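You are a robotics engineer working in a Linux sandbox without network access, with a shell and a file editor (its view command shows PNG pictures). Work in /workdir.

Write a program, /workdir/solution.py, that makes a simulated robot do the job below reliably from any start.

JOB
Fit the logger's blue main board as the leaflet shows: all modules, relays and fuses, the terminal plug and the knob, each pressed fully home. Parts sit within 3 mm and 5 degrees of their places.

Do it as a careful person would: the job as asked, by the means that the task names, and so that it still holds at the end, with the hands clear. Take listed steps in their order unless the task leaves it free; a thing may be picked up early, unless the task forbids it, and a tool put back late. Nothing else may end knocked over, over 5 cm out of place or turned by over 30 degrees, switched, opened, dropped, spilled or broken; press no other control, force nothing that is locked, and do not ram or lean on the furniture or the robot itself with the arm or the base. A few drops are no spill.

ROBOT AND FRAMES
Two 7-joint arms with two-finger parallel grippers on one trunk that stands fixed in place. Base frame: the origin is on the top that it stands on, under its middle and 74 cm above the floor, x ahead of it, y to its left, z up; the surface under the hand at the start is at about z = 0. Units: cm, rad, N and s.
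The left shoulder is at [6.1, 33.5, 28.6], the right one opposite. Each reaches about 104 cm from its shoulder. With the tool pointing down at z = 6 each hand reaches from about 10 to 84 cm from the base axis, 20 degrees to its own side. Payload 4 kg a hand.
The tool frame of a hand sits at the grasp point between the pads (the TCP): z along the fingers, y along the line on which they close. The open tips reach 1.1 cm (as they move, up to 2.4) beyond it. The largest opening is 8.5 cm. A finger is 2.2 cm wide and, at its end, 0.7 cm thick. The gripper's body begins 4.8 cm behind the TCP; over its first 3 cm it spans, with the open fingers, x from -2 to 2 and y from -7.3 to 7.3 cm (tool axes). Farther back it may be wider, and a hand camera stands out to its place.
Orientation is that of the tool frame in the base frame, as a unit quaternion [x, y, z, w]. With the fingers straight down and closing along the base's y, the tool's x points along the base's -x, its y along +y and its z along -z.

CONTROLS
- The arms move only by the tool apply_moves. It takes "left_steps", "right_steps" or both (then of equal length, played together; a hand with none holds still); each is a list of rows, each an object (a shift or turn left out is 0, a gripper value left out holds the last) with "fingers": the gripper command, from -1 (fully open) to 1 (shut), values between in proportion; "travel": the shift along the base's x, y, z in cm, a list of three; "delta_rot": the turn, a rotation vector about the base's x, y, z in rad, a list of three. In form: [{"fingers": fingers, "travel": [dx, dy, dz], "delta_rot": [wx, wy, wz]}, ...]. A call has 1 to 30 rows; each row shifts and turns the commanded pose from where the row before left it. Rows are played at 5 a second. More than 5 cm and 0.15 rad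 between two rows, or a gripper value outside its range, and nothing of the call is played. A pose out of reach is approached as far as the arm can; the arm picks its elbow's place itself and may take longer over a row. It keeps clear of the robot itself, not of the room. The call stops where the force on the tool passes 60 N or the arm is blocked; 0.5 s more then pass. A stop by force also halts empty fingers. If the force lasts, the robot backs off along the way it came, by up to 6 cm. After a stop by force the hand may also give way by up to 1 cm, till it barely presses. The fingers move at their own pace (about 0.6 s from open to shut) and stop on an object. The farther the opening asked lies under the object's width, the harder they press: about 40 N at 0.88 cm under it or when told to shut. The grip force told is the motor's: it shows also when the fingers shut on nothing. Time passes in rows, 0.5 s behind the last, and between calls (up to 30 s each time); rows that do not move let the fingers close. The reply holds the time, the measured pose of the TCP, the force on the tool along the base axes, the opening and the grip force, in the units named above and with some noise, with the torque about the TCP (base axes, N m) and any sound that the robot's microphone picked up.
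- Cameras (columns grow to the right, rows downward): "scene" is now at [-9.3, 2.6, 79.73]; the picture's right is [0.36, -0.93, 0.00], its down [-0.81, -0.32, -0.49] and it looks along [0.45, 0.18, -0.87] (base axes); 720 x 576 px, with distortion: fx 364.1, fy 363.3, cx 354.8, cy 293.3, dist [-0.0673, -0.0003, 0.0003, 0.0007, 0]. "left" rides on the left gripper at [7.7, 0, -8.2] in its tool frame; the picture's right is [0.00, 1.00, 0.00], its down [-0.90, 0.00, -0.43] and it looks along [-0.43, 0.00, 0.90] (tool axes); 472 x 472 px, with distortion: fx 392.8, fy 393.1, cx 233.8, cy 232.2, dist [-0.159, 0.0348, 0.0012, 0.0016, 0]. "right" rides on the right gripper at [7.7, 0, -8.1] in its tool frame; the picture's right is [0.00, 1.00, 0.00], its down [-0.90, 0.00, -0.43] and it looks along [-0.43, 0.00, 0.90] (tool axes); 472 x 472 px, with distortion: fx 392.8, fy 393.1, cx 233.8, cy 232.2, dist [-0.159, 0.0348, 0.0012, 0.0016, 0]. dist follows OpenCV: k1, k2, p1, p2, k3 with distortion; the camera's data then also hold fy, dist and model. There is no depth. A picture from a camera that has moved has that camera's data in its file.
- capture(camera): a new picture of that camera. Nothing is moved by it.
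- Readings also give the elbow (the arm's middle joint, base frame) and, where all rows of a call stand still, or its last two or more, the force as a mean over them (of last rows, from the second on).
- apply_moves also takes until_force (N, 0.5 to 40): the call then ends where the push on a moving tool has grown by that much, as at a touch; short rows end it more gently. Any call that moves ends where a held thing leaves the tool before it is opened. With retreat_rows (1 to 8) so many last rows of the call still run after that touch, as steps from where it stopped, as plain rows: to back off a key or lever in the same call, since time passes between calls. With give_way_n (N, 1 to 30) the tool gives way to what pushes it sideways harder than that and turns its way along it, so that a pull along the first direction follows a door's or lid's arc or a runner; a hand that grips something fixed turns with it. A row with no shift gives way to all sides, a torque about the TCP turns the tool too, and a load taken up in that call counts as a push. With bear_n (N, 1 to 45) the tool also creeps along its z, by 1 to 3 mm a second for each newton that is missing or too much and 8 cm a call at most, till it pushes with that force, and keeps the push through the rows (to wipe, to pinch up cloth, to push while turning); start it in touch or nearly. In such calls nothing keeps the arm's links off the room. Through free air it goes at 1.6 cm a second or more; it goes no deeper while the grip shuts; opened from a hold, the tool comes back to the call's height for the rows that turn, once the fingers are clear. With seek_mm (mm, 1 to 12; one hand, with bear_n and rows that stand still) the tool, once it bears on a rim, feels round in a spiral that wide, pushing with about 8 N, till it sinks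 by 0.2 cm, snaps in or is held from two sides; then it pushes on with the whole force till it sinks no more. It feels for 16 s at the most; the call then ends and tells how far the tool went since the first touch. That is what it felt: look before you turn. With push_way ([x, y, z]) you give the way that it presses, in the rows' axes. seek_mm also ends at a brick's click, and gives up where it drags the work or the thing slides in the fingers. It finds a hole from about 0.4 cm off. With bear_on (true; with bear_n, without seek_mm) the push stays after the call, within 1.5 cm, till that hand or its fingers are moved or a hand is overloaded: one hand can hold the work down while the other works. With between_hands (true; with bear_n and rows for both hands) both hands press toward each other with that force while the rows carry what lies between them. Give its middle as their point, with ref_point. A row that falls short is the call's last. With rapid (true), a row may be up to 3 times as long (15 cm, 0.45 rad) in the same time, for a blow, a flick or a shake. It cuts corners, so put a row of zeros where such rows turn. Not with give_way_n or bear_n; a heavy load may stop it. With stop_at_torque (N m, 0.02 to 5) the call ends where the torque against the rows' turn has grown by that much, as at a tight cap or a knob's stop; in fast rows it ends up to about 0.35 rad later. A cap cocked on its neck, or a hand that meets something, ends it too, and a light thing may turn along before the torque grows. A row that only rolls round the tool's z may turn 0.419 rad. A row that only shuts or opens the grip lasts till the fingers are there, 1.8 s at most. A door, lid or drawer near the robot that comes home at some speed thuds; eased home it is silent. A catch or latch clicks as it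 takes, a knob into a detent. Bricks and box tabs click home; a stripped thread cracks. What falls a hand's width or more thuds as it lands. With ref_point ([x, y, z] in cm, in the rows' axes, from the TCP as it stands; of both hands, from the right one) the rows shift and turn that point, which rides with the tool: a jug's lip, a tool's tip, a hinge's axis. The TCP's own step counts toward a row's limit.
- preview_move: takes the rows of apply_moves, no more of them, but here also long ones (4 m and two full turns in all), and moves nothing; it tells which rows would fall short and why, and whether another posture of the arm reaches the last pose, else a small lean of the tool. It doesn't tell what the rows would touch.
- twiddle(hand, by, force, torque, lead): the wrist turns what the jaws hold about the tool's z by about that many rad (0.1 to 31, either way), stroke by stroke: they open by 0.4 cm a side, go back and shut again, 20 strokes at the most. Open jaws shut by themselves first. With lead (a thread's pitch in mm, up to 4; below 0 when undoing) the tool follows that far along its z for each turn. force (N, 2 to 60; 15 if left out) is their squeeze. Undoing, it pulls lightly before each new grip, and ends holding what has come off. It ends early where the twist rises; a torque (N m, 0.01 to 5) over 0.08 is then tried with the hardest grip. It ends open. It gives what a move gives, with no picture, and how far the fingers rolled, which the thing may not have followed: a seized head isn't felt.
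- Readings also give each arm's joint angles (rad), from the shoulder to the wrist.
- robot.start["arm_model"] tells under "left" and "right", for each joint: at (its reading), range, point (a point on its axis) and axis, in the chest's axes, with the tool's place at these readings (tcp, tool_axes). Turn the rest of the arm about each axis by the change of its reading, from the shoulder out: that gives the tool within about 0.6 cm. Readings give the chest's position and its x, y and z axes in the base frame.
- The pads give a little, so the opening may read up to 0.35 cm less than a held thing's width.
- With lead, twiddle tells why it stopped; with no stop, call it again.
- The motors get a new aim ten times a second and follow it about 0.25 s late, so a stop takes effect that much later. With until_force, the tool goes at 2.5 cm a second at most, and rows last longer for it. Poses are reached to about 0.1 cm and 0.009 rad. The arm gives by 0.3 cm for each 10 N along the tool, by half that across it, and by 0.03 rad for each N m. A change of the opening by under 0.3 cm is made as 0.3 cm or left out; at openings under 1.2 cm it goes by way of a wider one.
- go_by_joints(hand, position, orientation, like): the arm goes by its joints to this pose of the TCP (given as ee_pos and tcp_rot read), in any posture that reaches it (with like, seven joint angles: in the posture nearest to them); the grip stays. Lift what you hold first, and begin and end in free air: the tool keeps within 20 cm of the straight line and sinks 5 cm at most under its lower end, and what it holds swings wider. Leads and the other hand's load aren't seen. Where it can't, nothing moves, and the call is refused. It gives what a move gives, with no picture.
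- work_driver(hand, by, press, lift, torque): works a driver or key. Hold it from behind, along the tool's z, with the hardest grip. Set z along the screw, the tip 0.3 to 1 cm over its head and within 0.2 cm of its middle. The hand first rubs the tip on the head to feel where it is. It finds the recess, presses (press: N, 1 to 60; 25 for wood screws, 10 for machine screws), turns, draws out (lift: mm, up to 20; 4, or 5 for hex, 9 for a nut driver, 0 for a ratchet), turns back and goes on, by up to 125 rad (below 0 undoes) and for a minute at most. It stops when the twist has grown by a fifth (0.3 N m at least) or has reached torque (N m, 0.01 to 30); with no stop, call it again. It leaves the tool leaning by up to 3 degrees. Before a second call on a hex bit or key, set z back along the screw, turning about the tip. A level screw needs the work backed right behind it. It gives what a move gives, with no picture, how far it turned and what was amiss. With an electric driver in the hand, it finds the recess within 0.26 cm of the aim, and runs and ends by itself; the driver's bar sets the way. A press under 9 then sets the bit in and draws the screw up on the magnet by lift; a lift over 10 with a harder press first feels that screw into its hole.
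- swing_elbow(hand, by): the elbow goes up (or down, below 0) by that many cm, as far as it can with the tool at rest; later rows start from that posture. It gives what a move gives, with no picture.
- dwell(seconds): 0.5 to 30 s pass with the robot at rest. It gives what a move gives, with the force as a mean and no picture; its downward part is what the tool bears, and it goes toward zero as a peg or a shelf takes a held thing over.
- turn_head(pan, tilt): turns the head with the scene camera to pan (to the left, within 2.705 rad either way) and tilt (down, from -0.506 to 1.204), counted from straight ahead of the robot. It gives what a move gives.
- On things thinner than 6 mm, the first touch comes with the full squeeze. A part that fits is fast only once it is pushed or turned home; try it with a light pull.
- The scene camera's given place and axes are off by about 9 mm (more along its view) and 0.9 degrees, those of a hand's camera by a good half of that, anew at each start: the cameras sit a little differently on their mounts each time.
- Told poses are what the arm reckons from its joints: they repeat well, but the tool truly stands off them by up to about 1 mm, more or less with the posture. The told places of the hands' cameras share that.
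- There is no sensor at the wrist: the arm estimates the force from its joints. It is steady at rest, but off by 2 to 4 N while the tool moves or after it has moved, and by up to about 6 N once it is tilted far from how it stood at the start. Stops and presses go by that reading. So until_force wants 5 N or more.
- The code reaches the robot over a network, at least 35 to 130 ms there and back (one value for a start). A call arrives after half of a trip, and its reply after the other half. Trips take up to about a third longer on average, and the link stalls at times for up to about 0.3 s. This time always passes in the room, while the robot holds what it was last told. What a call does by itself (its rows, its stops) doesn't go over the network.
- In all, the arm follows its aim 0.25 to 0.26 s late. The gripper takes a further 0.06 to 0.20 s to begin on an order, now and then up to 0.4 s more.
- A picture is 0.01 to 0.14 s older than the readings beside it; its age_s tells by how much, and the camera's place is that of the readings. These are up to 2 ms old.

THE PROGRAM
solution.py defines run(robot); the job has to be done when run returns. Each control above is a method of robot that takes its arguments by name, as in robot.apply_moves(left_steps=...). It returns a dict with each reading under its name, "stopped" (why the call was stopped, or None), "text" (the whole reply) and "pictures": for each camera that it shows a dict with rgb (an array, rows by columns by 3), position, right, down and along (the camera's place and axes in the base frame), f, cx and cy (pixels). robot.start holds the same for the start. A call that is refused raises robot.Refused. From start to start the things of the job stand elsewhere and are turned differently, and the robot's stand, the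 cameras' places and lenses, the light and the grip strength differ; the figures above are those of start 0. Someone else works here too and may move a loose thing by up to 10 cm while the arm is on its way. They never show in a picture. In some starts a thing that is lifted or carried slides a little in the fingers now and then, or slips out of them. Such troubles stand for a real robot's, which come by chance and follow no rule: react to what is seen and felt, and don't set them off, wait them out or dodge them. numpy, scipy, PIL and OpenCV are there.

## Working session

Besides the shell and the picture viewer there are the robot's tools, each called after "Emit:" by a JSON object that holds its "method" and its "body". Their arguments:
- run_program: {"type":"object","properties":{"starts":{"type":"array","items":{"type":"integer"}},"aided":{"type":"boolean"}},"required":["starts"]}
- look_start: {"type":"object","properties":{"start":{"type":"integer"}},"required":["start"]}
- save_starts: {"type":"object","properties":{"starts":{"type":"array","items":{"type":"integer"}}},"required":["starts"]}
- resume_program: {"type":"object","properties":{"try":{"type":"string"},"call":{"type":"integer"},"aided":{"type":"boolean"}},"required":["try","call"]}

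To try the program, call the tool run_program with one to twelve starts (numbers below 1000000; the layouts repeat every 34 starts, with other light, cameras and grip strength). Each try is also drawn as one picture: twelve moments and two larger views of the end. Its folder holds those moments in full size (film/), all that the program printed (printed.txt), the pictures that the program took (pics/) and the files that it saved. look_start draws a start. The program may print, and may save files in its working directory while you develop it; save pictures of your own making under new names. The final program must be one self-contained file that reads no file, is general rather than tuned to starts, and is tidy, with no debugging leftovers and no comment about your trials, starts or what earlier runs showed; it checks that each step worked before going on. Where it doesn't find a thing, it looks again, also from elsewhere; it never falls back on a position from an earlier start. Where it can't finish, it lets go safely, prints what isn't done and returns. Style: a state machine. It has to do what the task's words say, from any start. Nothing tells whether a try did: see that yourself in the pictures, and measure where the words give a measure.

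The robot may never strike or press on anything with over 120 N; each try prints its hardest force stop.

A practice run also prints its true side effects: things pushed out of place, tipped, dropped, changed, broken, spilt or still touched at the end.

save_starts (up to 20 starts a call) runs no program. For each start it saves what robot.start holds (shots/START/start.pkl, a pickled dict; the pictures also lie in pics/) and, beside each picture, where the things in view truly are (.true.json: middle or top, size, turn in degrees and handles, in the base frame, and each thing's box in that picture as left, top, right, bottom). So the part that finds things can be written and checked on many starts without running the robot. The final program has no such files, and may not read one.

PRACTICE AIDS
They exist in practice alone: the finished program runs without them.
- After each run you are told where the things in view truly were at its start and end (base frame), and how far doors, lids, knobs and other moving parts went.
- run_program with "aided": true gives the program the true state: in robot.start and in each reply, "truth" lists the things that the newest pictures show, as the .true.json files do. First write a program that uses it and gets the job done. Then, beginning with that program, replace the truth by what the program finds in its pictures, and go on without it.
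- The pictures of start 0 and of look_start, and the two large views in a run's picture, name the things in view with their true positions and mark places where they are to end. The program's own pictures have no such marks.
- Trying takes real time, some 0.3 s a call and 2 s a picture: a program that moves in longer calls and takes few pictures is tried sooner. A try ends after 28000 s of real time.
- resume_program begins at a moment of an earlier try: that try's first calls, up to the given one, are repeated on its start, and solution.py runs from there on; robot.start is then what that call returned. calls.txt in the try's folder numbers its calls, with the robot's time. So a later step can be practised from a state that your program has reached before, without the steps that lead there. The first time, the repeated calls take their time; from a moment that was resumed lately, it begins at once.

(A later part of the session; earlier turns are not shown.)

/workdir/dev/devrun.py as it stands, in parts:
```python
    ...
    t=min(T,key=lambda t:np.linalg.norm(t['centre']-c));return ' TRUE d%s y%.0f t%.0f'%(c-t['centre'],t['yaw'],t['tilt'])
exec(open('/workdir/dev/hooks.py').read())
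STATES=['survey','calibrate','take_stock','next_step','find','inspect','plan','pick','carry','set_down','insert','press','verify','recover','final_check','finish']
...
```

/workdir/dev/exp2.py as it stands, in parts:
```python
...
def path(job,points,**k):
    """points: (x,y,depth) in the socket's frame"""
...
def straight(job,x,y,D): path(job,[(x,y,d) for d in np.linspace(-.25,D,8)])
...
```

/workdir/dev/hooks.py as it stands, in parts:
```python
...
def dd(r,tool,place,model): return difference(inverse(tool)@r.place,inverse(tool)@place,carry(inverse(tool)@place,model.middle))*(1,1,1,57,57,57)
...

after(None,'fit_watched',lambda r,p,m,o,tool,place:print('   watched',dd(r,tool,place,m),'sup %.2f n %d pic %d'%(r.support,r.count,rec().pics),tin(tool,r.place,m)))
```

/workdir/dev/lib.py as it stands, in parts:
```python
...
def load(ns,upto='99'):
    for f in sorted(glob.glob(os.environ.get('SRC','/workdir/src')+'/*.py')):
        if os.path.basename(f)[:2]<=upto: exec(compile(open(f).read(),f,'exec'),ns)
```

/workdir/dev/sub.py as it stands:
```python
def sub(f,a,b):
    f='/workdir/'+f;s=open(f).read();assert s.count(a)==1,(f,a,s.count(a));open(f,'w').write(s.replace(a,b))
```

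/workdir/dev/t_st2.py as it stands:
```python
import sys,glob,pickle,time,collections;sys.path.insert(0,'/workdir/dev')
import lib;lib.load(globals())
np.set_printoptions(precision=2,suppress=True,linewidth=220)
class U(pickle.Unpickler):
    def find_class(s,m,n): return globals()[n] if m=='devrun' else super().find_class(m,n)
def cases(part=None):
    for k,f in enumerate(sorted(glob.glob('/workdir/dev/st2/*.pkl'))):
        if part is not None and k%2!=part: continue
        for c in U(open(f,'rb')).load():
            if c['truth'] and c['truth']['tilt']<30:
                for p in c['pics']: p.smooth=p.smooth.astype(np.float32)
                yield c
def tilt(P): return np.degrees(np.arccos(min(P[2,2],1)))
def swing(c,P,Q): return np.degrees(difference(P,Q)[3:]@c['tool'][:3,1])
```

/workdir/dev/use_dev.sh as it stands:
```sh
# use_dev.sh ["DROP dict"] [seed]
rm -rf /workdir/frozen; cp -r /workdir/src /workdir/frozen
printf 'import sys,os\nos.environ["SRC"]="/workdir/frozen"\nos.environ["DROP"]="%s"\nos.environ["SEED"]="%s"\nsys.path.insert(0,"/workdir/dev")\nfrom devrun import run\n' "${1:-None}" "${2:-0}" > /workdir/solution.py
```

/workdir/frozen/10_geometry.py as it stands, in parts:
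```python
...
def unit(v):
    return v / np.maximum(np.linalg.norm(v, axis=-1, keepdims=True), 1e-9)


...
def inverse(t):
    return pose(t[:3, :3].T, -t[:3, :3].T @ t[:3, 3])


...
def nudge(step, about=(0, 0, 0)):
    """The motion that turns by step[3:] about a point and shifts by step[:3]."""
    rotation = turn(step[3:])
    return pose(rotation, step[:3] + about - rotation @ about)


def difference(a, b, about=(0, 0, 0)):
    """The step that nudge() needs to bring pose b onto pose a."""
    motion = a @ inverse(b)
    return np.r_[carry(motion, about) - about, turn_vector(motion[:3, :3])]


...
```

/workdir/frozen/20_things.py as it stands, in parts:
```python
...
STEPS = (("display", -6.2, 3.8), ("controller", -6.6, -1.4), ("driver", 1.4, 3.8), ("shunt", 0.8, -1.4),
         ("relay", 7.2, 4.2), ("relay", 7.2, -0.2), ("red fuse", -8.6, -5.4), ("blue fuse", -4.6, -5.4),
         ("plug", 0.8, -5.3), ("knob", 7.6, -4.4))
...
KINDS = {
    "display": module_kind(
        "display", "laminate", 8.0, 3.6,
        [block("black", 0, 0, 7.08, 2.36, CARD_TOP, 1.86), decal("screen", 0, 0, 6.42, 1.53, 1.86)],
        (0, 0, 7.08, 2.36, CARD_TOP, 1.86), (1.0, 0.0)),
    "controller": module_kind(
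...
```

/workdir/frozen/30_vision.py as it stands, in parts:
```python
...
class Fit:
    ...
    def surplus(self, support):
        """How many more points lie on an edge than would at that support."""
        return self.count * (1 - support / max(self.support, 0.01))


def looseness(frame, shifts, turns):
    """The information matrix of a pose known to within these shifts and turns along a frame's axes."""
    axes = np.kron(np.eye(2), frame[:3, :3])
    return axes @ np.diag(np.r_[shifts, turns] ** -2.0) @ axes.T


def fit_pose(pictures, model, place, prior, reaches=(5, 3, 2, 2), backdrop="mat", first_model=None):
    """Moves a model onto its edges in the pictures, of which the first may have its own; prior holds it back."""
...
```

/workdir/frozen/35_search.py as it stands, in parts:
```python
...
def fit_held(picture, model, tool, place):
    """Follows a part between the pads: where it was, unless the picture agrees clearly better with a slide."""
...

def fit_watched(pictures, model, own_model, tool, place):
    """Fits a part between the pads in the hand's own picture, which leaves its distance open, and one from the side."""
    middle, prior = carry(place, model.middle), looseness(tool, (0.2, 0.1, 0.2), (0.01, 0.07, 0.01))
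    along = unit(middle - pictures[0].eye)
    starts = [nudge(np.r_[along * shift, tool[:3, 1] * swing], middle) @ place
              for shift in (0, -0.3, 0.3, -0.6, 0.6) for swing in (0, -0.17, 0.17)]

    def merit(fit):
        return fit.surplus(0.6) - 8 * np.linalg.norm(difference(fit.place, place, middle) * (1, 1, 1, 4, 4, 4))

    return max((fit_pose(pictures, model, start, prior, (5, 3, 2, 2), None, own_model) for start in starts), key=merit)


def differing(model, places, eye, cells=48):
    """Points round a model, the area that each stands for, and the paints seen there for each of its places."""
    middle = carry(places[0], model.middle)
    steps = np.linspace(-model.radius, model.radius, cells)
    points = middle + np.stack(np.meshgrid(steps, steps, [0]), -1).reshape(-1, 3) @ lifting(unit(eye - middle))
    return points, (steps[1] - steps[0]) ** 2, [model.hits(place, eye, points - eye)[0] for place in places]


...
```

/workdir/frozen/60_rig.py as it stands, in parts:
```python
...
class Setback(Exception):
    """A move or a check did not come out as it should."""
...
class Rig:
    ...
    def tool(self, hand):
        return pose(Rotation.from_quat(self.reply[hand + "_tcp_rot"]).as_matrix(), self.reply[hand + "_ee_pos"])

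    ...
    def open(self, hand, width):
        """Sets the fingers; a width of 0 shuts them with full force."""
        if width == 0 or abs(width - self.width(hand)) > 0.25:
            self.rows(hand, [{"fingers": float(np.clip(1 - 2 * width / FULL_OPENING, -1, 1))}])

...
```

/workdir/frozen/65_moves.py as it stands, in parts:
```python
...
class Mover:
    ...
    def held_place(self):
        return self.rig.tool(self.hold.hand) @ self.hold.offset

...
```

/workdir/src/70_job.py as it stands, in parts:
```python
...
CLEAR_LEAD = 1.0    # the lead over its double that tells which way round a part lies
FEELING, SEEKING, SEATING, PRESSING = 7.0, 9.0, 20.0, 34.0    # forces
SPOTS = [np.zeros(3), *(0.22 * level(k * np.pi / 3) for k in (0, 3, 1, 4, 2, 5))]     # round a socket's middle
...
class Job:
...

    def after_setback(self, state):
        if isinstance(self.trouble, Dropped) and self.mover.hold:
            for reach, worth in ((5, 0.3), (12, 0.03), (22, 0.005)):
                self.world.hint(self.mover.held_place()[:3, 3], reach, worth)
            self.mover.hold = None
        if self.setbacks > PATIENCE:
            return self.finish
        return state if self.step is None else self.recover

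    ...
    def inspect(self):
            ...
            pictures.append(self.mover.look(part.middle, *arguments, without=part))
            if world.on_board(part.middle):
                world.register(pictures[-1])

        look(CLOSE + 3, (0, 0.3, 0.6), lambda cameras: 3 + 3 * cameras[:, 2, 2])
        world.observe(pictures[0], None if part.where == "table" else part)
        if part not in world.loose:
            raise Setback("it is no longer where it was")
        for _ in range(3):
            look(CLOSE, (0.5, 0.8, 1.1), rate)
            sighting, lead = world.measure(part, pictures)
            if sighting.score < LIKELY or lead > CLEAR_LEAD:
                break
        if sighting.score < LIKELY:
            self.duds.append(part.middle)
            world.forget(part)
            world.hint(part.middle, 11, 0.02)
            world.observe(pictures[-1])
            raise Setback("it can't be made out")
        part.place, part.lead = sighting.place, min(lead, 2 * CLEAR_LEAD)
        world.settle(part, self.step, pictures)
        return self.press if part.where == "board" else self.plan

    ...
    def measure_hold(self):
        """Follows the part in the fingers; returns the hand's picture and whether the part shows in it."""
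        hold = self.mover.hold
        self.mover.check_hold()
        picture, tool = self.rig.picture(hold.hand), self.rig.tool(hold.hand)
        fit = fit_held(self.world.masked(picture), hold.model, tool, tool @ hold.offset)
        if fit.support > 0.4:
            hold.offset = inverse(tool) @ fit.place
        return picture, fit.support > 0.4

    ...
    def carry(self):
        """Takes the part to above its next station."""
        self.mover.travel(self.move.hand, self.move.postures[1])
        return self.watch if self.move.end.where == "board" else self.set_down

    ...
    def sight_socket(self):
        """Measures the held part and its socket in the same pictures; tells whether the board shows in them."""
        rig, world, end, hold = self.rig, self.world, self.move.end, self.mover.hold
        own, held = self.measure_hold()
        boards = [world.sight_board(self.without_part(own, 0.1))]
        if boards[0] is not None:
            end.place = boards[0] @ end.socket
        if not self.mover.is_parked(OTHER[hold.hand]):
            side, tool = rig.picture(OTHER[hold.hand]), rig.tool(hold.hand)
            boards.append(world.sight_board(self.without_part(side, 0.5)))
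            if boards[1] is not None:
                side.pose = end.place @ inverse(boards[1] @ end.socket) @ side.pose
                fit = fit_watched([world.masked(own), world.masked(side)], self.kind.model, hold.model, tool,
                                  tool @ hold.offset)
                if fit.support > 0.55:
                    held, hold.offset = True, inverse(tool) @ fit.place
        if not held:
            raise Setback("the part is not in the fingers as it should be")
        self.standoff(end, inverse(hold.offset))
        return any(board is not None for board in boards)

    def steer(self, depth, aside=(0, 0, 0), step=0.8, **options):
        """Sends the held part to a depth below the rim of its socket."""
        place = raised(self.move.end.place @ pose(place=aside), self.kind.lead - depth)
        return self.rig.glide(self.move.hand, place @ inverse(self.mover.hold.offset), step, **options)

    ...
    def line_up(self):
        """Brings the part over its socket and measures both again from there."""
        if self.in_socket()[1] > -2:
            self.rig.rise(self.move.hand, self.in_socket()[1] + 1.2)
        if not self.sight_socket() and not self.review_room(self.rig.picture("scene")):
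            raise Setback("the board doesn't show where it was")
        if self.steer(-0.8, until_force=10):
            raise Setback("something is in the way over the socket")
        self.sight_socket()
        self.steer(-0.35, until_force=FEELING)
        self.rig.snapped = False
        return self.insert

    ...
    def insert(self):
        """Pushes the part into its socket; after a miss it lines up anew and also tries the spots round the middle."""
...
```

```bash
cd /workdir && python3 - <<'E'
import sys
sys.path.insert(0,'dev')
from sub import sub
s=open('src/35_search.py').read()
a=s.index('def fit_watched');b=s.index('def differing')
sub('src/35_search.py',s[a:b],'''def fit_watched(pictures, model, own_model, tool, place, before):
    """Fits a part between the pads in the hand's own picture, which leaves its distance open, and one from the side.

    It counts as turned from how it lay before only so far as the pictures agree clearly better with that.
    """
    def fit(start, swing):
        prior = looseness(tool, (0.2, 0.1, 0.2), (0.01, swing, 0.01))
        return fit_pose(pictures, model, start, prior, (5, 3, 2, 2), None, own_model)

    def merit(found):
        return found.surplus(0.6) - 8 * np.linalg.norm(difference(found.place, place, middle) * (1, 1, 1, 4, 4, 4))

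    middle = carry(place, model.middle)
    along = unit(middle - pictures[0].eye)
    starts = [nudge(np.r_[along * shift, tool[:3, 1] * swing], middle) @ place
              for shift in (0, -0.3, 0.3, -0.6, 0.6) for swing in (0, -0.17, 0.17)]
    steady, turned = fit(before, 0.003), max((fit(start, 0.07) for start in starts), key=merit)
    share = np.clip((turned.support - steady.support) / 0.15, 0, 1)
    return replace(turned if share else steady,
                   place=nudge(share * difference(turned.place, steady.place, middle), middle) @ steady.place)


''')
sub('src/70_job.py','''        own, held = self.measure_hold()
        boards''','''        before, (own, held) = hold.offset, self.measure_hold()
        boards''')
sub('src/70_job.py','''                                  tool @ hold.offset)
                if fit.support > 0.55:''','''                                  tool @ hold.offset, tool @ before)
                if fit.support > 0.55:''')
sub('src/70_job.py','''        """Brings the part over its socket and measures both again from there."""''','''        """Brings the part over its socket and measures both again from there, until it is found to hang straight."""''')
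sub('src/70_job.py','''        if self.steer(-0.8, until_force=10):
            raise Setback("something is in the way over the socket")
        self.sight_socket()
''','''        for _ in range(3):
            if self.steer(-0.8, until_force=10):
                raise Setback("something is in the way over the socket")
            self.sight_socket()
            if self.mover.held_place()[2, 2] > np.cos(STRAIGHT):
                break
''')
sub('src/70_job.py','''FEELING, SEEKING''','''STRAIGHT = 0.045    # a part that leans less than this counts as hanging straight
FEELING, SEEKING''')
sub('src/70_job.py','''    def after_setback(self, state):
''','''    def after_setback(self, state):
        print(f"Setback with the {'room' if self.step is None else STEPS[self.step][0]}: {self.trouble}.")
''')
sub('dev/hooks.py',"lambda r,p,m,o,tool,place:print('   watched',dd(r,tool,place,m)","lambda r,p,m,o,tool,place,before:print('   watched',dd(r,tool,before,m)")
E
cat src/10_geometry.py | sed -n 1,80p
cat > /tmp/p4.py <<'E'
exec(open('/workdir/dev/t_st2.py').read())
part=int(sys.argv[1]);OUT=[];last=None
for i,c in enumerate(cases(part)):
    m=KINDS[c['kind']].model;tool=c['tool']
    same=last and last[0]==(c['run'],c['step']) and c['state'][:2]!=('watch','line_up') or last and last[2]==c['state']
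    before=tool@last[1] if same else c['prev']
    mono=fit_held(c['pics'][0],c['seen'],tool,before);mono=mono.place if mono.support>.4 else before
    f=fit_watched(c['pics'],m,c['seen'],tool,mono,before);P=f.place if f.support>.55 else mono
    last=((c['run'],c['step']),inverse(tool)@P,c['state'])
    B=c['tboard'];tb=np.array(B['centre'])*(1,1,0)+(0,0,.08) if B else None
    def xy(P): return np.nan if tb is None else np.linalg.norm((carry(P,m.middle)-c['board'][:3,3]-(np.array(c['truth']['centre'])-tb))[:2])
    OUT.append((c['run'],c['n'],c['kind'],c['state'][1],bool(same),c['truth']['tilt'],tilt(c['old']),tilt(P),xy(c['old']),xy(P),f.support))
pickle.dump(OUT,open('/tmp/q%d.pkl'%part,'wb'))
E
export OMP_NUM_THREADS=1; time (python3 /tmp/p4.py 0 & python3 /tmp/p4.py 1; wait)
cat > /tmp/p5.py <<'E'
import pickle,numpy as np
O=pickle.load(open('/tmp/q0.pkl','rb'))+pickle.load(open('/tmp/q1.pkl','rb'))
for kinds in (('shunt','relay','plug'),('fuse',),('display','controller','driver','knob')):
    E=np.array([(abs(o[6]-o[5]),abs(o[7]-o[5]),o[8],o[9]) for o in O if any(k in o[2] for k in kinds)])
    print(kinds,len(E),'tilt err mean',E[:,:2].mean(0).round(2),'>1.8',(E[:,:2]>1.8).sum(0),'>3',(E[:,:2]>3).sum(0),'xy mean',np.nanmean(E[:,2:],0).round(3),'>.15',(E[:,2:]>.15).sum(0))
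for o in O:
    if abs(o[7]-o[5])>1.8 or o[9]>.2: print(*o[:6],np.round(o[6:],2))
E
python3 /tmp/p5.py
```

```text
# ---------------------------------------------------------------------------- geometry

EX, EY, EZ = np.eye(3)
EIGHTHS = np.arange(8) * np.pi / 4
CORNERS = np.array(list(itertools.product((-1.0, 1.0), repeat=3)))


def unit(v):
    return v / np.maximum(np.linalg.norm(v, axis=-1, keepdims=True), 1e-9)


def turn(vector):
    return Rotation.from_rotvec(vector).as_matrix()


def turn_vector(matrix):
    return Rotation.from_matrix(matrix).as_rotvec()


def pose(rotation=None, place=(0, 0, 0)):
    out = np.eye(4)
    out[:3, :3] = np.eye(3) if rotation is None else rotation
    out[:3, 3] = place
    return out


def flat_pose(x, y, yaw, z=0.0):
    return pose(turn(EZ * yaw), (x, y, z))


def inverse(t):
    return pose(t[:3, :3].T, -t[:3, :3].T @ t[:3, 3])


def carry(t, points):
    return np.asarray(points, float) @ t[:3, :3].T + t[:3, 3]


def raised(t, height):
    return pose(place=EZ * height) @ t


def nudge(step, about=(0, 0, 0)):
    """The motion that turns by step[3:] about a point and shifts by step[:3]."""
    rotation = turn(step[3:])
    return pose(rotation, step[:3] + about - rotation @ about)


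def difference(a, b, about=(0, 0, 0)):
    """The step that nudge() needs to bring pose b onto pose a."""
    motion = a @ inverse(b)
    return np.r_[carry(motion, about) - about, turn_vector(motion[:3, :3])]


def lifting(direction):
    """The least rotation that makes a direction point up."""
    axis = np.cross(direction, EZ)
    return turn((unit(axis) if np.linalg.norm(axis) > 1e-6 else EX) * np.arccos(np.clip(direction[2], -1, 1)))


def heading(v):
    return np.arctan2(v[1], v[0])


def flattened(t):
    return flat_pose(*t[:2, 3], heading(t[:3, 0]))


def level(angle):
    return np.array([np.cos(angle), np.sin(angle), 0.0])


class Boxes:
    """A set of oriented boxes: middles, axes (as columns) and half sizes."""

    def __init__(self, middle=(), axes=(), half=()):
        self.middle = np.reshape(middle, (-1, 3)).astype(float)
        self.axes = np.reshape(axes, (-1, 3, 3)).astype(float)
        self.half = np.reshape(half, (-1, 3)).astype(float)

('shunt', 'relay', 'plug') 119 tilt err mean [0.89 0.62] >1.8 [12  3] >3 [5 2] xy mean [0.07  0.066] >.15 [4 2]
('fuse',) 72 tilt err mean [1.1  0.96] >1.8 [11 10] >3 [5 4] xy mean [0.082 0.08 ] >.15 [5 3]
('display', 'controller', 'driver', 'knob') 126 tilt err mean [0.41 0.33] >1.8 [2 0] >3 [0 0] xy mean [0.076 0.069] >.15 [12  6]
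31_19 579 red fuse line_up False 3 [0.65 0.48 0.05 0.05 0.75]
31_19 631 blue fuse line_up True 2 [1.66 0.07 0.02 0.04 0.82]
31_21 428 relay insert True 4 [0.7  1.29 0.2  0.16 0.76]
32_25 273 driver line_up False 0 [0.42 0.22 0.2  0.2  0.82]
32_25 552 red fuse line_up False 4 [0.53 0.25 0.19 0.13 0.7 ]
32_25 555 red fuse line_up True 4 [1.04 0.4  0.13 0.14 0.7 ]
34_27 551 red fuse line_up False 4 [0.89 1.15 0.11 0.11 0.71]
34_27 554 red fuse line_up True 4 [0.28 0.83 0.09 0.09 0.71]
34_27 561 red fuse insert True 1 [5.79 4.05 0.19 0.14 0.64]
34_29 328 shunt line_up False 0 [2.99 3.7  0.09 0.09 0.79]
31_20 569 red fuse line_up False 2 [0.53 0.07 0.1  0.1  0.77]
31_20 726 plug line_up False 0 [7.3  7.31 0.05 0.05 0.61]
34_26 619 blue fuse line_up False 3 [2.16 1.13 0.06 0.06 0.82]
34_26 629 blue fuse insert True 2 [3.27 4.19 0.1  0.1  0.7 ]
real	2m31.729s
user	3m55.662s
sys	0m44.678s
```

```bash
cd /workdir && python3 - <<'E'
import sys
sys.path.insert(0,'dev')
from sub import sub
sub('src/70_job.py','''        print(f"Setback with the {'room' if self.step is None else STEPS[self.step][0]}: {self.trouble}.")
''','''        print(f"Setback ({'overview' if self.step is None else STEPS[self.step][0]}): {self.trouble}.")
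''')
sub('src/70_job.py','''        before, (own, held) = hold.offset, self.measure_hold()
''','''        before = hold.offset
        own, held = self.measure_hold()
''')
E
awk 'length>120 {print FILENAME": "FNR": "length}' src/*.py; sh dev/use_dev.sh; cat solution.py
```

```text
import sys,os
os.environ["SRC"]="/workdir/frozen"
os.environ["DROP"]="None"
os.environ["SEED"]="0"
sys.path.insert(0,"/workdir/dev")
from devrun import run
```

Emit:
{"method": "run_program", "body": {"starts": [20,26,18,21], "aided": true}}

```text
start 20: the program ran to its end; ended at 1576 s after 732 calls; force stops 0; side effects: none; picture: runs/037_start20/film.png
truly, at the start (base frame, cm): blue main board middle [25.4, 5.9, 2.1], turned -88.0 degrees; display module middle [34.8, 27.9, 0.9], turned 110.0 degrees; controller module middle [26.2, 26.7, 0.9], turned -84.0 degrees; red driver module middle [16.6, -18.1, 1.4], turned -147.0 degrees; purple shunt module middle [37.5, 4.1, 1.0], turned 12.0 degrees; orange relay middle [10.0, -23.3, 1.1], turned -53.0 degrees; orange relay middle [32.0, -16.1, 1.1], turned -158.0 degrees; red blade fuse middle [50.4, 40.0, 0.2], turned 117.0 degrees; blue blade fuse middle [36.6, 39.8, 0.2], turned -123.0 degrees; green terminal plug middle [31.4, -10.3, 0.8], turned -63.0 degrees; silver knob middle [15.6, -28.9, 0.9], turned -67.0 degrees; logger leaflet middle [56.1, 5.5, 13.3], turned -80.0 degrees; fuse stand middle [27.5, 36.5, 0.6], turned -90.0 degrees
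truly, at the end (base frame, cm): blue main board middle [25.4, 5.9, 2.1], turned -88.0 degrees; display module middle [29.0, 12.2, 3.0], turned -88.0 degrees; controller module middle [23.8, 12.5, 2.9], turned -89.0 degrees; red driver module middle [29.2, 4.6, 3.4], turned -88.0 degrees; purple shunt module middle [24.0, 5.1, 3.0], turned -88.0 degrees; orange relay middle [25.4, -1.2, 4.0], turned -88.0 degrees; orange relay middle [29.8, -1.1, 4.0], turned -88.0 degrees; red blade fuse middle [19.7, 14.4, 3.2], turned 92.0 degrees; blue blade fuse middle [19.8, 10.4, 3.2], turned -88.0 degrees; green terminal plug middle [20.1, 5.0, 3.2], turned -88.0 degrees; silver knob middle [21.2, -1.8, 3.9], turned -102.0 degrees
All parts are fitted.SUMMARY calls 732 pics 730 t 1576 real 918 (robot 678) fitted 10 setbacks 4:pick:t of the fingers x1;

start 26: the program ran to its end; ended at 1631 s after 762 calls; force stops 0; side effects: none; picture: runs/037_start26/film.png
truly, at the start (base frame, cm): blue main board middle [18.4, 7.9, 2.1], turned 79.0 degrees; display module middle [38.3, 34.4, 0.9], turned 176.0 degrees; controller module middle [35.9, 20.7, 0.9], turned 96.0 degrees; red driver module middle [19.6, -12.3, 1.4], turned -88.0 degrees; purple shunt module middle [37.2, -19.0, 1.0], turned 48.0 degrees; orange relay middle [39.9, -32.7, 1.1], turned -68.0 degrees; orange relay middle [48.4, -19.6, 1.1], turned -50.0 degrees; red blade fuse middle [31.9, 6.8, 0.2], turned 69.0 degrees; blue blade fuse middle [25.8, 29.4, 0.2], turned 63.0 degrees; green terminal plug middle [29.6, -32.7, 0.8], turned -46.0 degrees; silver knob middle [26.0, -23.9, 0.9], turned 164.0 degrees; logger leaflet middle [55.2, 8.0, 13.3], turned -84.0 degrees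; fuse stand middle [27.5, 36.5, 0.6], turned -90.0 degrees
truly, at the end (base frame, cm): blue main board middle [18.4, 7.9, 2.1], turned 79.0 degrees; display module middle [13.4, 2.5, 3.0], turned 78.0 degrees; controller module middle [18.4, 1.1, 2.9], turned 79.0 degrees; red driver module middle [14.9, 10.0, 3.4], turned 78.0 degrees; purple shunt module middle [19.9, 8.4, 3.0], turned 79.0 degrees; orange relay middle [15.7, 15.8, 4.0], turned 78.0 degrees; orange relay middle [20.0, 14.9, 4.0], turned 79.0 degrees; red blade fuse middle [22.0, -1.7, 3.1], turned -101.0 degrees; blue blade fuse middle [22.8, 2.4, 3.1], turned -101.0 degrees; green terminal plug middle [23.7, 7.6, 3.2], turned 79.0 degrees; silver knob middle [24.2, 14.5, 3.9], turned -172.0 degrees
All parts are fitted.SUMMARY calls 762 pics 759 t 1631 real 984 (robot 716) fitted 10 setbacks 9:carry:t of the fingers x1;

start 18: the program ran to its end; ended at 1754 s after 918 calls; force stops 0; side effects: none; picture: runs/037_start18/film.png
truly, at the start (base frame, cm): blue main board middle [26.5, -7.2, 2.1], turned -91.0 degrees; display module middle [28.1, 18.1, 0.9], turned 1.0 degrees; controller module middle [22.9, 38.3, 0.9], turned -105.0 degrees; red driver module middle [18.6, -30.4, 1.4], turned 137.0 degrees; purple shunt module middle [36.5, -31.2, 1.0], turned 75.0 degrees; orange relay middle [35.9, -24.4, 1.1], turned -92.0 degrees; orange relay middle [32.5, -38.5, 1.1], turned -165.0 degrees; red blade fuse middle [39.9, 24.5, 0.2], turned 10.0 degrees; blue blade fuse middle [24.4, 13.1, 0.2], turned 17.0 degrees; green terminal plug middle [22.0, -35.8, 0.8], turned -173.0 degrees; silver knob middle [14.0, -9.3, 0.9], turned 69.0 degrees; logger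 leaflet middle [54.5, -13.5, 13.3], turned -91.0 degrees; fuse stand middle [27.5, 26.5, 0.6], turned -90.0 degrees
truly, at the end (base frame, cm): blue main board middle [26.5, -7.2, 2.1], turned -91.0 degrees; display module middle [30.5, -1.1, 3.0], turned -91.0 degrees; controller module middle [25.3, -0.6, 2.9], turned -91.0 degrees; red driver module middle [30.3, -8.7, 3.4], turned -91.0 degrees; purple shunt module middle [25.1, -7.9, 3.1], turned -91.0 degrees; orange relay middle [31.7, -16.9, 4.0], turned -84.0 degrees; orange relay middle [29.7, -12.7, 4.2], turned -145.0 degrees; red blade fuse middle [39.9, 24.5, 0.2], turned 10.0 degrees; blue blade fuse middle [24.4, 13.1, 0.2], turned 17.0 degrees; green terminal plug middle [22.0, -35.8, 0.8], turned -173.0 degrees; silver knob middle [14.0, -9.3, 0.9], turned 69.0 degrees
Not fitted: relay, relay, red fuse, blue fuse, plug, knob (something is in the way over the socket).SUMMARY calls 918 pics 907 t 1754 real 975 (robot 764) fitted 4 setbacks 4:carry:t of the fingers x2; 4:line_up: over the socket x11; 4:pick:t of the fingers x2;

start 21: the program ran to its end; ended at 1589 s after 729 calls; force stops 0; side effects: none; picture: runs/037_start21/film.png
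truly, at the start (base frame, cm): blue main board middle [28.9, -21.0, 2.1], turned -88.0 degrees; display module middle [25.5, 16.0, 0.9], turned -96.0 degrees; controller module middle [30.9, -1.7, 0.9], turned -40.0 degrees; purple shunt module middle [28.1, -53.5, 1.0], turned -96.0 degrees; orange relay middle [28.3, -61.3, 1.1], turned -81.0 degrees; orange relay middle [10.2, -63.3, 1.1], turned 138.0 degrees; red blade fuse middle [9.4, -21.6, 0.2], turned 101.0 degrees; blue blade fuse middle [8.6, -8.7, 0.2], turned 106.0 degrees; green terminal plug middle [21.9, -38.1, 0.8], turned -96.0 degrees; silver knob middle [36.5, -60.1, 0.9], turned -37.0 degrees; fuse stand middle [27.5, 6.5, 0.6], turned -90.0 degrees; logger leaflet middle [54.1, -31.7, 13.3], turned -85.0 degrees
truly, at the end (base frame, cm): blue main board middle [28.9, -21.0, 2.1], turned -88.0 degrees; display module middle [32.5, -14.6, 3.0], turned -88.0 degrees; controller module middle [27.3, -14.4, 2.9], turned -89.0 degrees; red driver module middle [32.7, -22.2, 3.4], turned -89.0 degrees; purple shunt module middle [27.5, -21.8, 3.1], turned -88.0 degrees; orange relay middle [33.3, -28.0, 4.0], turned -89.0 degrees; orange relay middle [28.9, -28.1, 4.0], turned -88.0 degrees; red blade fuse middle [23.2, -12.6, 3.2], turned 93.0 degrees; blue blade fuse middle [23.4, -16.5, 3.2], turned -89.0 degrees; green terminal plug middle [23.6, -21.9, 3.2], turned -88.0 degrees; silver knob middle [24.7, -28.7, 3.9], turned -89.0 degrees
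All parts are fitted.SUMMARY calls 729 pics 727 t 1589 real 902 (robot 664) fitted 10 setbacks 5:carry:t of the fingers x1; 5:inspect:an't be made out x1; 5:inspect:ger where it was x1; 8:carry:t of the fingers x1;
```

```bash
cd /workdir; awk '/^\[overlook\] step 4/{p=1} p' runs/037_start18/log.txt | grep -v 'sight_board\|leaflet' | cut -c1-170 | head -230
```

```text
[overlook] step 4 #285 pic 285 t 638 real 397 (robot 274)
[find] step 4 #289 pic 289 t 648 real 402 (robot 278)
[inspect] step 4 #289 pic 289 t 648 real 402 (robot 278)
   measure relay (33.02 -40.18 1.03 y-165.1 t90.6) g63.4 q0.84 s0.65 n372 sc0.75 lead 2.18 TRUE d[ 0.02  0.19 -0.09] y-165 t90 pic 299
   settle table (33.02 -40.19 1.06 y-164.4 t90.0)  TRUE d[-0.    0.18 -0.04] y-165 t90
[plan] step 4 #299 pic 299 t 671 real 412 (robot 286)
   plan right w2.78 60h>30l board (30.55 -14.45 2.01 y-91.3 t0.0) cost 6.0
[approach] step 4 #300 pic 300 t 671 real 414 (robot 287)
   confirm True (33.00 -40.30 1.09 y-165.4 t90.0)  TRUE d[ 0.01  0.07 -0.01] y-165 t90 pic 309
[pick] step 4 #312 pic 309 t 695 real 423 (robot 296)
     #313 shut w 2.79 F [0.9, 0.5, 0.3]
   gripped [ 0.01 -0.04  0.01 -0.37 -0.02  0.28] sup 0.66 n 103 marks 144 pic 314 TRUE d[ 0.    0.06 -0.01] y-166/-166 t90/90
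[carry] step 4 #315 pic 314 t 698 real 425 (robot 297)
     #316 go_by_joints STOP stopped (right hand): the held thing left the tool; the commanded pose is now the measured one
  !! SETBACK in carry step 4 #316: it has slipped out of the fingers
Setback (relay): it has slipped out of the fingers.
[recover] step 4 #316 pic 314 t 700 real 427 (robot 299)
[overlook] step 4 #317 pic 314 t 701 real 427 (robot 299)
   changes [[34.5, -39.4, 0.8]] pic 321
[find] step 4 #321 pic 321 t 710 real 431 (robot 303)
[inspect] step 4 #321 pic 321 t 710 real 431 (robot 303)
   measure relay (37.82 -24.45 1.02 y-92.2 t89.8) g61.5 q0.84 s0.72 n403 sc0.78 lead 3.82 TRUE d[-0.02  0.02 -0.07] y-92 t90 pic 330
   settle table (37.80 -24.44 1.06 y-92.3 t90.0)  TRUE d[-0.03  0.03 -0.04] y-92 t90
[plan] step 4 #330 pic 330 t 726 real 438 (robot 308)
   plan left w2.78 35l>55h table (32.00 -29.00 0.00 y0.0 t0.0) cost 5.3
[approach] step 4 #331 pic 331 t 726 real 441 (robot 309)
   confirm True (37.90 -24.50 0.98 y-92.8 t90.0)  TRUE d[ 0.06 -0.01 -0.12] y-92 t90 pic 338
[pick] step 4 #341 pic 338 t 750 real 449 (robot 316)
     #342 shut w 2.79 F [-0.7, -0.3, -0.8]
   gripped [-0.09  0.07 -0.02 -0.11  0.16  0.53] sup 0.77 n 117 marks 151 pic 343 TRUE d[ 0.13  0.01 -0.05] y-93/-93 t90/90
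[carry] step 4 #344 pic 343 t 753 real 451 (robot 317)
[set_down] step 4 #347 pic 343 t 761 real 455 (robot 321)
   held [-0.17 -0.13 -0.02 -0.12 -0.63 -0.19] sup 0.90 n 129 pic 348 TRUE d[ 0.03 -0.05 -0.28] y0/-0 t0/1
   + relay (34.01 -41.55 1.08 y167.7 t90.0) TRUE d[ 0.13  0.04 -0.02] y168 t90 pic 348
     #349 rel [ 0.03  0.07  1.79 -0.02 -0.2   0.2 ] F [0.0, -1.4, -0.9] w 2.79 8N
     #350 rel [ 0.   -0.06  0.36 -0.05 -0.17  0.09] F [-0.3, -1.8, -2.1] w 2.79 8N
     #351 apply_moves STOP stopped in row 14 (left hand): FORCE
     #351 rel [ 0.   -0.05 -0.24 -0.09 -0.27  0.24] F [-0.3, -1.4, -0.9] w 2.79 5N
[inspect] step 4 #353 pic 348 t 773 real 461 (robot 326)
   measure relay (31.99 -28.92 0.01 y0.4 t0.9) g53.6 q0.80 s0.62 n353 sc0.71 lead 7.02 TRUE d[ 0.08  0.06 -0.05] y0 t0 pic 363
   settle table (31.97 -28.95 0.01 y0.8 t0.0)  TRUE d[ 0.07  0.05 -0.05] y0 t0
[plan] step 4 #363 pic 363 t 792 real 468 (robot 331)
   plan right w2.16 5l>5l board (30.55 -14.45 2.01 y-91.3 t0.0) cost 1.9
[approach] step 4 #364 pic 364 t 792 real 470 (robot 332)
   confirm True (31.97 -28.96 -0.01 y0.5 t0.0)  TRUE d[ 0.07  0.04 -0.07] y0 t0 pic 368
[pick] step 4 #371 pic 368 t 804 real 475 (robot 336)
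     #372 shut w 2.20 F [-0.3, -0.3, 0.1]
   gripped [-0.02 -0.05 -0.01 -0.25  0.02 -0.17] sup 0.70 n 95 marks 123 pic 373 TRUE d[ 0.04  0.06 -0.06] y0/1 t0/0
[carry] step 4 #374 pic 373 t 806 real 476 (robot 337)
     #376 go_by_joints STOP stopped (right hand): the held thing left the tool; the commanded pose is now the measured one
  !! SETBACK in carry step 4 #376: it has slipped out of the fingers
Setback (relay): it has slipped out of the fingers.
[recover] step 4 #376 pic 373 t 813 real 480 (robot 341)
[overlook] step 4 #376 pic 373 t 813 real 480 (robot 341)
   changes [[32.4, -16.7, 2.7], [34.5, -39.4, 0.8]] pic 381
[find] step 4 #381 pic 381 t 822 real 484 (robot 345)
[inspect] step 4 #381 pic 381 t 822 real 484 (robot 345)
   measure relay (33.98 -41.52 1.02 y167.8 t89.5) g66.3 q0.86 s0.63 n405 sc0.75 lead 3.95 TRUE d[ 0.09  0.07 -0.06] y168 t90 pic 388
   settle table (33.99 -41.54 1.07 y167.9 t90.0)  TRUE d[ 0.09  0.05 -0.03] y168 t90
[plan] step 4 #388 pic 388 t 835 real 493 (robot 351)
   plan right w2.78 60h>30l board (30.55 -14.45 2.01 y-91.3 t0.0) cost 5.5
[approach] step 4 #389 pic 389 t 835 real 494 (robot 352)
   confirm True (33.93 -41.60 1.09 y167.9 t90.0)  TRUE d[ 0.04 -0.01 -0.01] y168 t90 pic 396
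[pick] step 4 #399 pic 396 t 854 real 502 (robot 359)
     #400 shut w 2.79 F [-0.1, -0.3, 2.4]
   gripped [-0.01 -0.02  0.01  0.28 -0.03 -0.3 ] sup 0.79 n 122 marks 155 pic 401 TRUE d[ 0.04 -0.01 -0.02] y168/168 t90/90
[carry] step 4 #402 pic 401 t 857 real 504 (robot 361)
[watch] step 4 #405 pic 401 t 866 real 509 (robot 366)
[line_up] step 4 #408 pic 401 t 875 real 514 (robot 370)
   held [ 0.06 -0.02  0.04  0.01 -0.03  0.06] sup 0.81 n 125 pic 409 TRUE d[-0.06  0.09 -0.09] y-92/-92 t0/1
   watched [ 0.09 -0.02  0.02  0.04  0.04  0.  ] sup 0.78 n 309 pic 410 TRUE d[-0.03  0.09 -0.09] y-92/-91 t0/1
     #411 apply_moves STOP stopped in row 4 (right hand): FORCE
  !! SETBACK in line_up step 4 #411: something is in the way over the socket
Setback (relay): something is in the way over the socket.
[recover] step 4 #411 pic 410 t 878 real 518 (robot 373)
[carry] step 4 #413 pic 413 t 879 real 520 (robot 374)
[set_down] step 4 #418 pic 413 t 891 real 525 (robot 380)
   held [-0.02  0.08 -0.01 -0.02  0.02 -0.12] sup 0.73 n 113 pic 419 TRUE d[ 0.06  0.03 -0.07] y-45/-45 t1/0
     #420 rel [ 0.05 -0.02  1.79  0.21 -0.13 -0.1 ] F [-1.7, 0.1, 0.4] w 2.79 8N
     #421 rel [ 0.    0.01  0.26  0.21 -0.13 -0.1 ] F [-0.6, 1.1, 1.0] w 2.79 8N
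     #422 apply_moves STOP stopped in row 10 (right hand): FORCE
     #422 rel [ 0.01  0.02 -0.    0.21 -0.13 -0.1 ] F [-1.2, -0.2, 0.2] w 2.79 5N
[inspect] step 4 #424 pic 419 t 900 real 530 (robot 384)
   measure relay (32.01 -28.93 -0.02 y-44.9 t0.3) g54.3 q0.90 s0.70 n388 sc0.80 lead 7.44 TRUE d[ 0.    0.18 -0.08] y-45 t0 pic 435
   settle table (32.02 -28.93 0.00 y-45.0 t0.0)  TRUE d[ 0.02  0.17 -0.06] y-45 t0
[plan] step 4 #435 pic 435 t 922 real 539 (robot 392)
   plan right w2.78 10l>10l board (30.55 -14.45 2.01 y-91.3 t0.0) cost 1.7
[approach] step 4 #436 pic 436 t 922 real 541 (robot 393)
   confirm True (31.99 -29.00 -0.09 y-45.1 t0.0)  TRUE d[-0.01  0.1  -0.16] y-45 t0 pic 440
[pick] step 4 #443 pic 440 t 934 real 545 (robot 396)
     #444 shut w 2.79 F [-0.1, 1.2, -0.3]
   gripped [-0.02  0.03 -0.01  0.07  0.05 -0.09] sup 0.56 n 72 marks 108 pic 445 TRUE d[ 0.01  0.05 -0.14] y-45/-45 t1/0
[carry] step 4 #446 pic 445 t 937 real 546 (robot 398)
[watch] step 4 #447 pic 445 t 940 real 548 (robot 399)
[line_up] step 4 #452 pic 445 t 954 real 557 (robot 407)
   held [-0.01 -0.08 -0.   -0.01 -0.05 -0.03] sup 0.90 n 95 pic 453 TRUE d[-0.05  0.06 -0.09] y-91/-91 t0/0
   watched [ 0.02 -0.09 -0.05  0.04 -0.55 -0.02] sup 0.84 n 209 pic 454 TRUE d[-0.01  0.07 -0.04] y-91/-91 t0/1
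     #455 apply_moves STOP stopped in row 5 (right hand): FORCE
  !! SETBACK in line_up step 4 #455: something is in the way over the socket
Setback (relay): something is in the way over the socket.
[recover] step 4 #455 pic 454 t 957 real 561 (robot 410)
   board None
[carry] step 4 #457 pic 457 t 958 real 563 (robot 412)
[set_down] step 4 #462 pic 457 t 971 real 570 (robot 419)
   held [-0.   -0.    0.01  0.09 -0.12 -0.01] sup 0.95 n 102 pic 463 TRUE d[-0.    0.05 -0.11] y-90/-90 t1/0
     #464 rel [-0.01 -0.01  1.77  0.13  0.21  0.08] F [-0.2, 0.9, -0.8] w 2.79 8N
     #465 rel [-0.02  0.02  0.35  0.13  0.21  0.08] F [-1.0, -0.3, -0.2] w 2.79 8N
     #466 apply_moves STOP stopped in row 11 (right hand): FORCE
     #466 rel [-0.02  0.   -0.05  0.13  0.21  0.08] F [-1.2, 0.1, 0.7] w 2.79 5N
[inspect] step 4 #468 pic 463 t 981 real 575 (robot 423)
   measure relay (32.06 -29.15 -0.07 y-89.7 t1.1) g57.4 q0.91 s0.64 n307 sc0.77 lead 7.68 TRUE d[ 0.07 -0.01 -0.14] y-90 t0 pic 477
   settle table (32.05 -29.07 -0.02 y-89.2 t0.0)  TRUE d[ 0.05  0.03 -0.08] y-90 t0
[plan] step 4 #477 pic 477 t 999 real 582 (robot 429)
   plan right w2.78 5l>5l board (30.55 -14.45 2.01 y-91.3 t0.0) cost 1.5
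[approach] step 4 #478 pic 478 t 999 real 584 (robot 430)
   confirm True (32.04 -29.04 -0.09 y-89.8 t0.0)  TRUE d[ 0.04  0.06 -0.16] y-90 t0 pic 483
[pick] step 4 #486 pic 483 t 1013 real 588 (robot 434)
     #487 shut w 2.79 F [-1.3, 0.2, 0.1]
   gripped [-0.04 -0.01 -0.01  0.59  0.06  0.04] sup 0.78 n 91 marks 108 pic 488 TRUE d[ 0.    0.05 -0.14] y-90/-90 t0/0
[carry] step 4 #489 pic 488 t 1015 real 590 (robot 436)
[watch] step 4 #490 pic 488 t 1017 real 591 (robot 437)
[line_up] step 4 #494 pic 488 t 1029 real 598 (robot 444)
   held [-0.01 -0.04 -0.01  0.01  0.04  0.05] sup 1.00 n 108 pic 495 TRUE d[-0.08  0.01 -0.07] y-91/-91 t0/1
   watched [-0.02 -0.04  0.01  0.07  0.22  0.15] sup 0.91 n 228 pic 496 TRUE d[-0.09  0.02 -0.08] y-91/-91 t0/1
     #497 apply_moves STOP stopped in row 5 (right hand): FORCE
  !! SETBACK in line_up step 4 #497: something is in the way over the socket
Setback (relay): something is in the way over the socket.
[recover] step 4 #497 pic 496 t 1032 real 602 (robot 446)
   board None
[carry] step 4 #499 pic 499 t 1033 real 604 (robot 447)
[set_down] step 4 #504 pic 499 t 1047 real 611 (robot 454)
   held [-0.01  0.02 -0.   -0.07 -0.06 -0.  ] sup 0.94 n 101 pic 505 TRUE d[-0.02  0.09 -0.09] y-135/-135 t1/0
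     #506 rel [ 0.02 -0.03  1.79 -0.18 -0.01 -0.03] F [-0.7, 0.5, -0.1] w 2.79 8N
     #507 rel [ 0.   -0.01  0.29 -0.18 -0.01 -0.03] F [-1.0, 0.1, -1.0] w 2.79 8N
     #508 apply_moves STOP stopped in row 8 (right hand): FORCE
     #508 rel [-0.03 -0.01 -0.09 -0.18 -0.01 -0.03] F [-1.5, 0.2, 0.2] w 2.79 5N
[inspect] step 4 #510 pic 505 t 1056 real 615 (robot 458)
   measure relay (32.10 -29.01 0.08 y-135.6 t0.6) g55.0 q0.84 s0.60 n340 sc0.72 lead 5.77 TRUE d[0.1  0.07 0.02] y-135 t0 pic 518
   settle table (32.08 -29.01 0.01 y-135.8 t0.0)  TRUE d[ 0.08  0.09 -0.05] y-135 t0
[plan] step 4 #518 pic 518 t 1069 real 621 (robot 463)
   plan right w2.16 5l>5l board (30.55 -14.45 2.01 y-91.3 t0.0) cost 1.6
[approach] step 4 #519 pic 519 t 1069 real 623 (robot 464)
   confirm True (32.09 -29.00 0.01 y-134.3 t0.0)  TRUE d[ 0.09  0.1  -0.05] y-135 t0 pic 524
[pick] step 4 #527 pic 524 t 1080 real 627 (robot 467)
     #528 shut w 2.20 F [-0.8, -0.5, 0.0]
   gripped [-0.01  0.05 -0.01  0.24  0.01 -0.41] sup 0.66 n 90 marks 126 pic 529 TRUE d[ 0.08  0.08 -0.04] y-134/-134 t0/0
     #530 apply_moves STOP stopped in row 4 (right hand): the held thing left the tool; the commanded pose is now the measured one
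  !! SETBACK in pick step 4 #530: it has slipped out of the fingers
Setback (relay): it has slipped out of the fingers.
[recover] step 4 #530 pic 529 t 1083 real 628 (robot 469)
[overlook] step 4 #531 pic 529 t 1084 real 629 (robot 469)
   changes [[32.9, -29.6, 0.8], [32.4, -16.7, 2.7], [34.5, -39.4, 0.8]] pic 534
[find] step 4 #534 pic 534 t 1089 real 632 (robot 472)
   + relay (32.07 -28.99 -0.00 y-133.7 t0.0) TRUE d[ 0.07  0.11 -0.06] y-134 t0 pic 538
[inspect] step 4 #538 pic 538 t 1097 real 635 (robot 475)
   measure relay (32.07 -29.00 -0.01 y-134.1 t1.1) g53.7 q0.90 s0.61 n335 sc0.75 lead 5.30 TRUE d[ 0.04  0.07 -0.08] y-134 t0 pic 546
   settle table (32.04 -29.02 0.00 y-134.2 t0.0)  TRUE d[ 0.04  0.08 -0.06] y-134 t0
[plan] step 4 #546 pic 546 t 1114 real 642 (robot 480)
   plan right w2.16 10l>10l board (30.55 -14.45 2.01 y-91.3 t0.0) cost 1.6
[approach] step 4 #547 pic 547 t 1114 real 644 (robot 481)
   confirm True (32.11 -29.04 0.00 y-134.1 t0.0)  TRUE d[ 0.11  0.06 -0.06] y-134 t0 pic 550
[pick] step 4 #553 pic 550 t 1123 real 647 (robot 483)
     #554 shut w 2.20 F [-1.8, 1.2, -1.4]
   gripped [-0.03  0.04 -0.    0.33  0.02  0.24] sup 0.56 n 75 marks 125 pic 555 TRUE d[ 0.04  0.09 -0.05] y-134/-134 t0/0
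     #556 apply_moves STOP stopped in row 4 (right hand): the held thing left the tool; the commanded pose is now the measured one
  !! SETBACK in pick step 4 #556: it has slipped out of the fingers
Setback (relay): it has slipped out of the fingers.
[recover] step 4 #556 pic 555 t 1126 real 648 (robot 485)
[overlook] step 4 #557 pic 555 t 1127 real 649 (robot 485)
   changes [[32.9, -29.6, 0.8], [32.4, -16.7, 2.7], [34.5, -39.4, 0.8]] pic 561
[find] step 4 #561 pic 561 t 1133 real 652 (robot 488)
   + relay (32.02 -29.05 -0.00 y-132.9 t0.0) TRUE d[ 0.02  0.15 -0.06] y-134 t0 pic 565
[inspect] step 4 #565 pic 565 t 1140 real 655 (robot 490)
   measure relay (32.01 -29.07 -0.04 y-133.9 t0.1) g55.7 q0.87 s0.73 n412 sc0.80 lead 4.95 TRUE d[ 0.02  0.12 -0.11] y-134 t0 pic 573
   settle table (32.03 -29.08 -0.02 y-134.3 t0.0)  TRUE d[ 0.03  0.12 -0.08] y-134 t0
[plan] step 4 #573 pic 573 t 1158 real 662 (robot 496)
   tumble right w2.78 rough 0 0>0 (32.00 -29.00 0.00 y-45.0 t0.0) fall 0.0 lands 0
[approach] step 4 #574 pic 574 t 1158 real 667 (robot 497)
   confirm True (32.03 -29.12 -0.09 y-134.1 t0.0)  TRUE d[ 0.03  0.08 -0.16] y-134 t0 pic 578
[pick] step 4 #581 pic 578 t 1172 real 671 (robot 501)
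     #582 shut w 2.79 F [-1.6, 0.2, 0.7]
   gripped [-0.03 -0.06 -0.01  0.71  0.05  0.11] sup 0.79 n 94 marks 98 pic 583 TRUE d[ 0.04  0.13 -0.15] y-134/-134 t0/1
[carry] step 4 #584 pic 583 t 1175 real 673 (robot 503)
[set_down] step 4 #586 pic 583 t 1181 real 676 (robot 506)
   held [0.05 0.12 0.03 0.01 0.03 0.03] sup 0.68 n 65 pic 587 TRUE d[ 0.03 -0.04 -0.13] y-45/-45 t0/1
     #588 rel [ 0.04  0.01  1.79  0.07 -0.06 -0.01] F [-2.3, -0.1, -0.8] w 2.79 8N
     #589 rel [ 0.03  0.02  0.29  0.07 -0.06 -0.01] F [-1.2, 0.4, -1.0] w 2.79 8N
     #590 apply_moves STOP stopped in row 12 (right hand): FORCE
     #590 rel [ 0.02  0.03 -0.1   0.07 -0.06 -0.01] F [-1.3, 1.4, -0.9] w 2.79 5N
[inspect] step 4 #592 pic 587 t 1191 real 681 (robot 511)
   measure relay (31.98 -28.92 0.05 y-45.6 t0.3) g52.6 q0.87 s0.65 n379 sc0.76 lead 6.52 TRUE d[-0.01  0.09 -0.01] y-45 t0 pic 602
   settle table (32.00 -28.91 0.00 y-45.7 t0.0)  TRUE d[-0.    0.09 -0.06] y-45 t0
[plan] step 4 #602 pic 602 t 1212 real 689 (robot 517)
   plan right w2.78 10l>10l board (30.55 -14.45 2.01 y-91.3 t0.0) cost 1.7
[approach] step 4 #603 pic 603 t 1212 real 691 (robot 518)
   confirm True (32.00 -28.96 -0.08 y-45.0 t0.0)  TRUE d[ 0.    0.04 -0.15] y-45 t0 pic 607
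[pick] step 4 #610 pic 607 t 1223 real 694 (robot 521)
     #611 shut w 2.79 F [-1.0, 1.0, 0.2]
   gripped [-0.01  0.05 -0.01  0.29  0.06  0.14] sup 0.67 n 87 marks 128 pic 612 TRUE d[ 0.03  0.01 -0.14] y-45/-45 t0/1
[carry] step 4 #613 pic 612 t 1226 real 696 (robot 523)
[watch] step 4 #614 pic 612 t 1229 real 697 (robot 524)
[line_up] step 4 #618 pic 612 t 1240 real 704 (robot 530)
   held [-0.03 -0.07 -0.01 -0.   -0.07 -0.07] sup 0.82 n 99 pic 619 TRUE d[-0.11  0.09 -0.11] y-91/-91 t0/0
   watched [ 0.   -0.07 -0.08 -0.02 -0.95  0.04] sup 0.83 n 225 pic 620 TRUE d[-0.07  0.09 -0.06] y-91/-92 t0/1
     #621 apply_moves STOP stopped in row 5 (right hand): FORCE
  !! SETBACK in line_up step 4 #621: something is in the way over the socket
Setback (relay): something is in the way over the socket.
[recover] step 4 #621 pic 620 t 1244 real 707 (robot 532)
   board None
[carry] step 4 #623 pic 623 t 1245 real 709 (robot 534)
[set_down] step 4 #629 pic 623 t 1260 real 717 (robot 541)
   held [-0.02 -0.01 -0.01  0.05 -0.06  0.05] sup 0.82 n 103 pic 630 TRUE d[-0.01  0.04  0.04] y-135/-135 t1/0
     #631 rel [-0.02  0.01  1.78 -0.18  0.2   0.14] F [-1.3, 0.4, -0.3] w 2.79 8N
     #632 rel [-0.02 -0.05  0.26 -0.18  0.19  0.03] F [-1.5, -0.7, -0.3] w 2.79 8N
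     #633 apply_moves STOP stopped in row 7 (right hand): FORCE
     #633 rel [-0.03  0.    0.01 -0.03  0.14  0.14] F [-2.0, -0.9, -0.4] w 2.79 5N
[inspect] step 4 #635 pic 630 t 1269 real 721 (robot 545)
   measure relay (32.15 -29.00 0.08 y-135.2 t0.6) g55.2 q0.84 s0.59 n334 sc0.72 lead 5.84 TRUE d[0.15 0.08 0.01] y-134 t0 pic 643
   settle table (32.14 -29.00 0.01 y-135.5 t0.0)  TRUE d[ 0.14  0.1  -0.05] y-134 t0
[plan] step 4 #643 pic 643 t 1283 real 729 (robot 552)
   plan right w2.16 5h>5h board (30.55 -14.45 2.01 y-91.3 t0.0) cost 1.7
[approach] step 4 #644 pic 644 t 1283 real 731 (robot 553)
   confirm True (32.03 -29.01 0.03 y-134.7 t0.0)  TRUE d[ 0.03  0.09 -0.03] y-134 t0 pic 651
[pick] step 4 #654 pic 651 t 1302 real 738 (robot 559)
     #655 shut w 2.20 F [-1.8, 0.3, 0.1]
   gripped [ 0.05  0.01  0.01  0.14 -0.04  0.14] sup 0.81 n 115 marks 142 pic 656 TRUE d[-0.02  0.07 -0.04] y-135/-135 t0/0
[carry] step 4 #657 pic 656 t 1304 real 740 (robot 561)
[watch] step 4 #658 pic 656 t 1306 real 741 (robot 562)
[line_up] step 4 #661 pic 656 t 1313 real 745 (robot 566)
   held [ 0.04 -0.05  0.02 -0.05 -0.1  -0.03] sup 0.93 n 132 pic 662 TRUE d[-0.01 -0.    0.01] y-91/-91 t0/0
```

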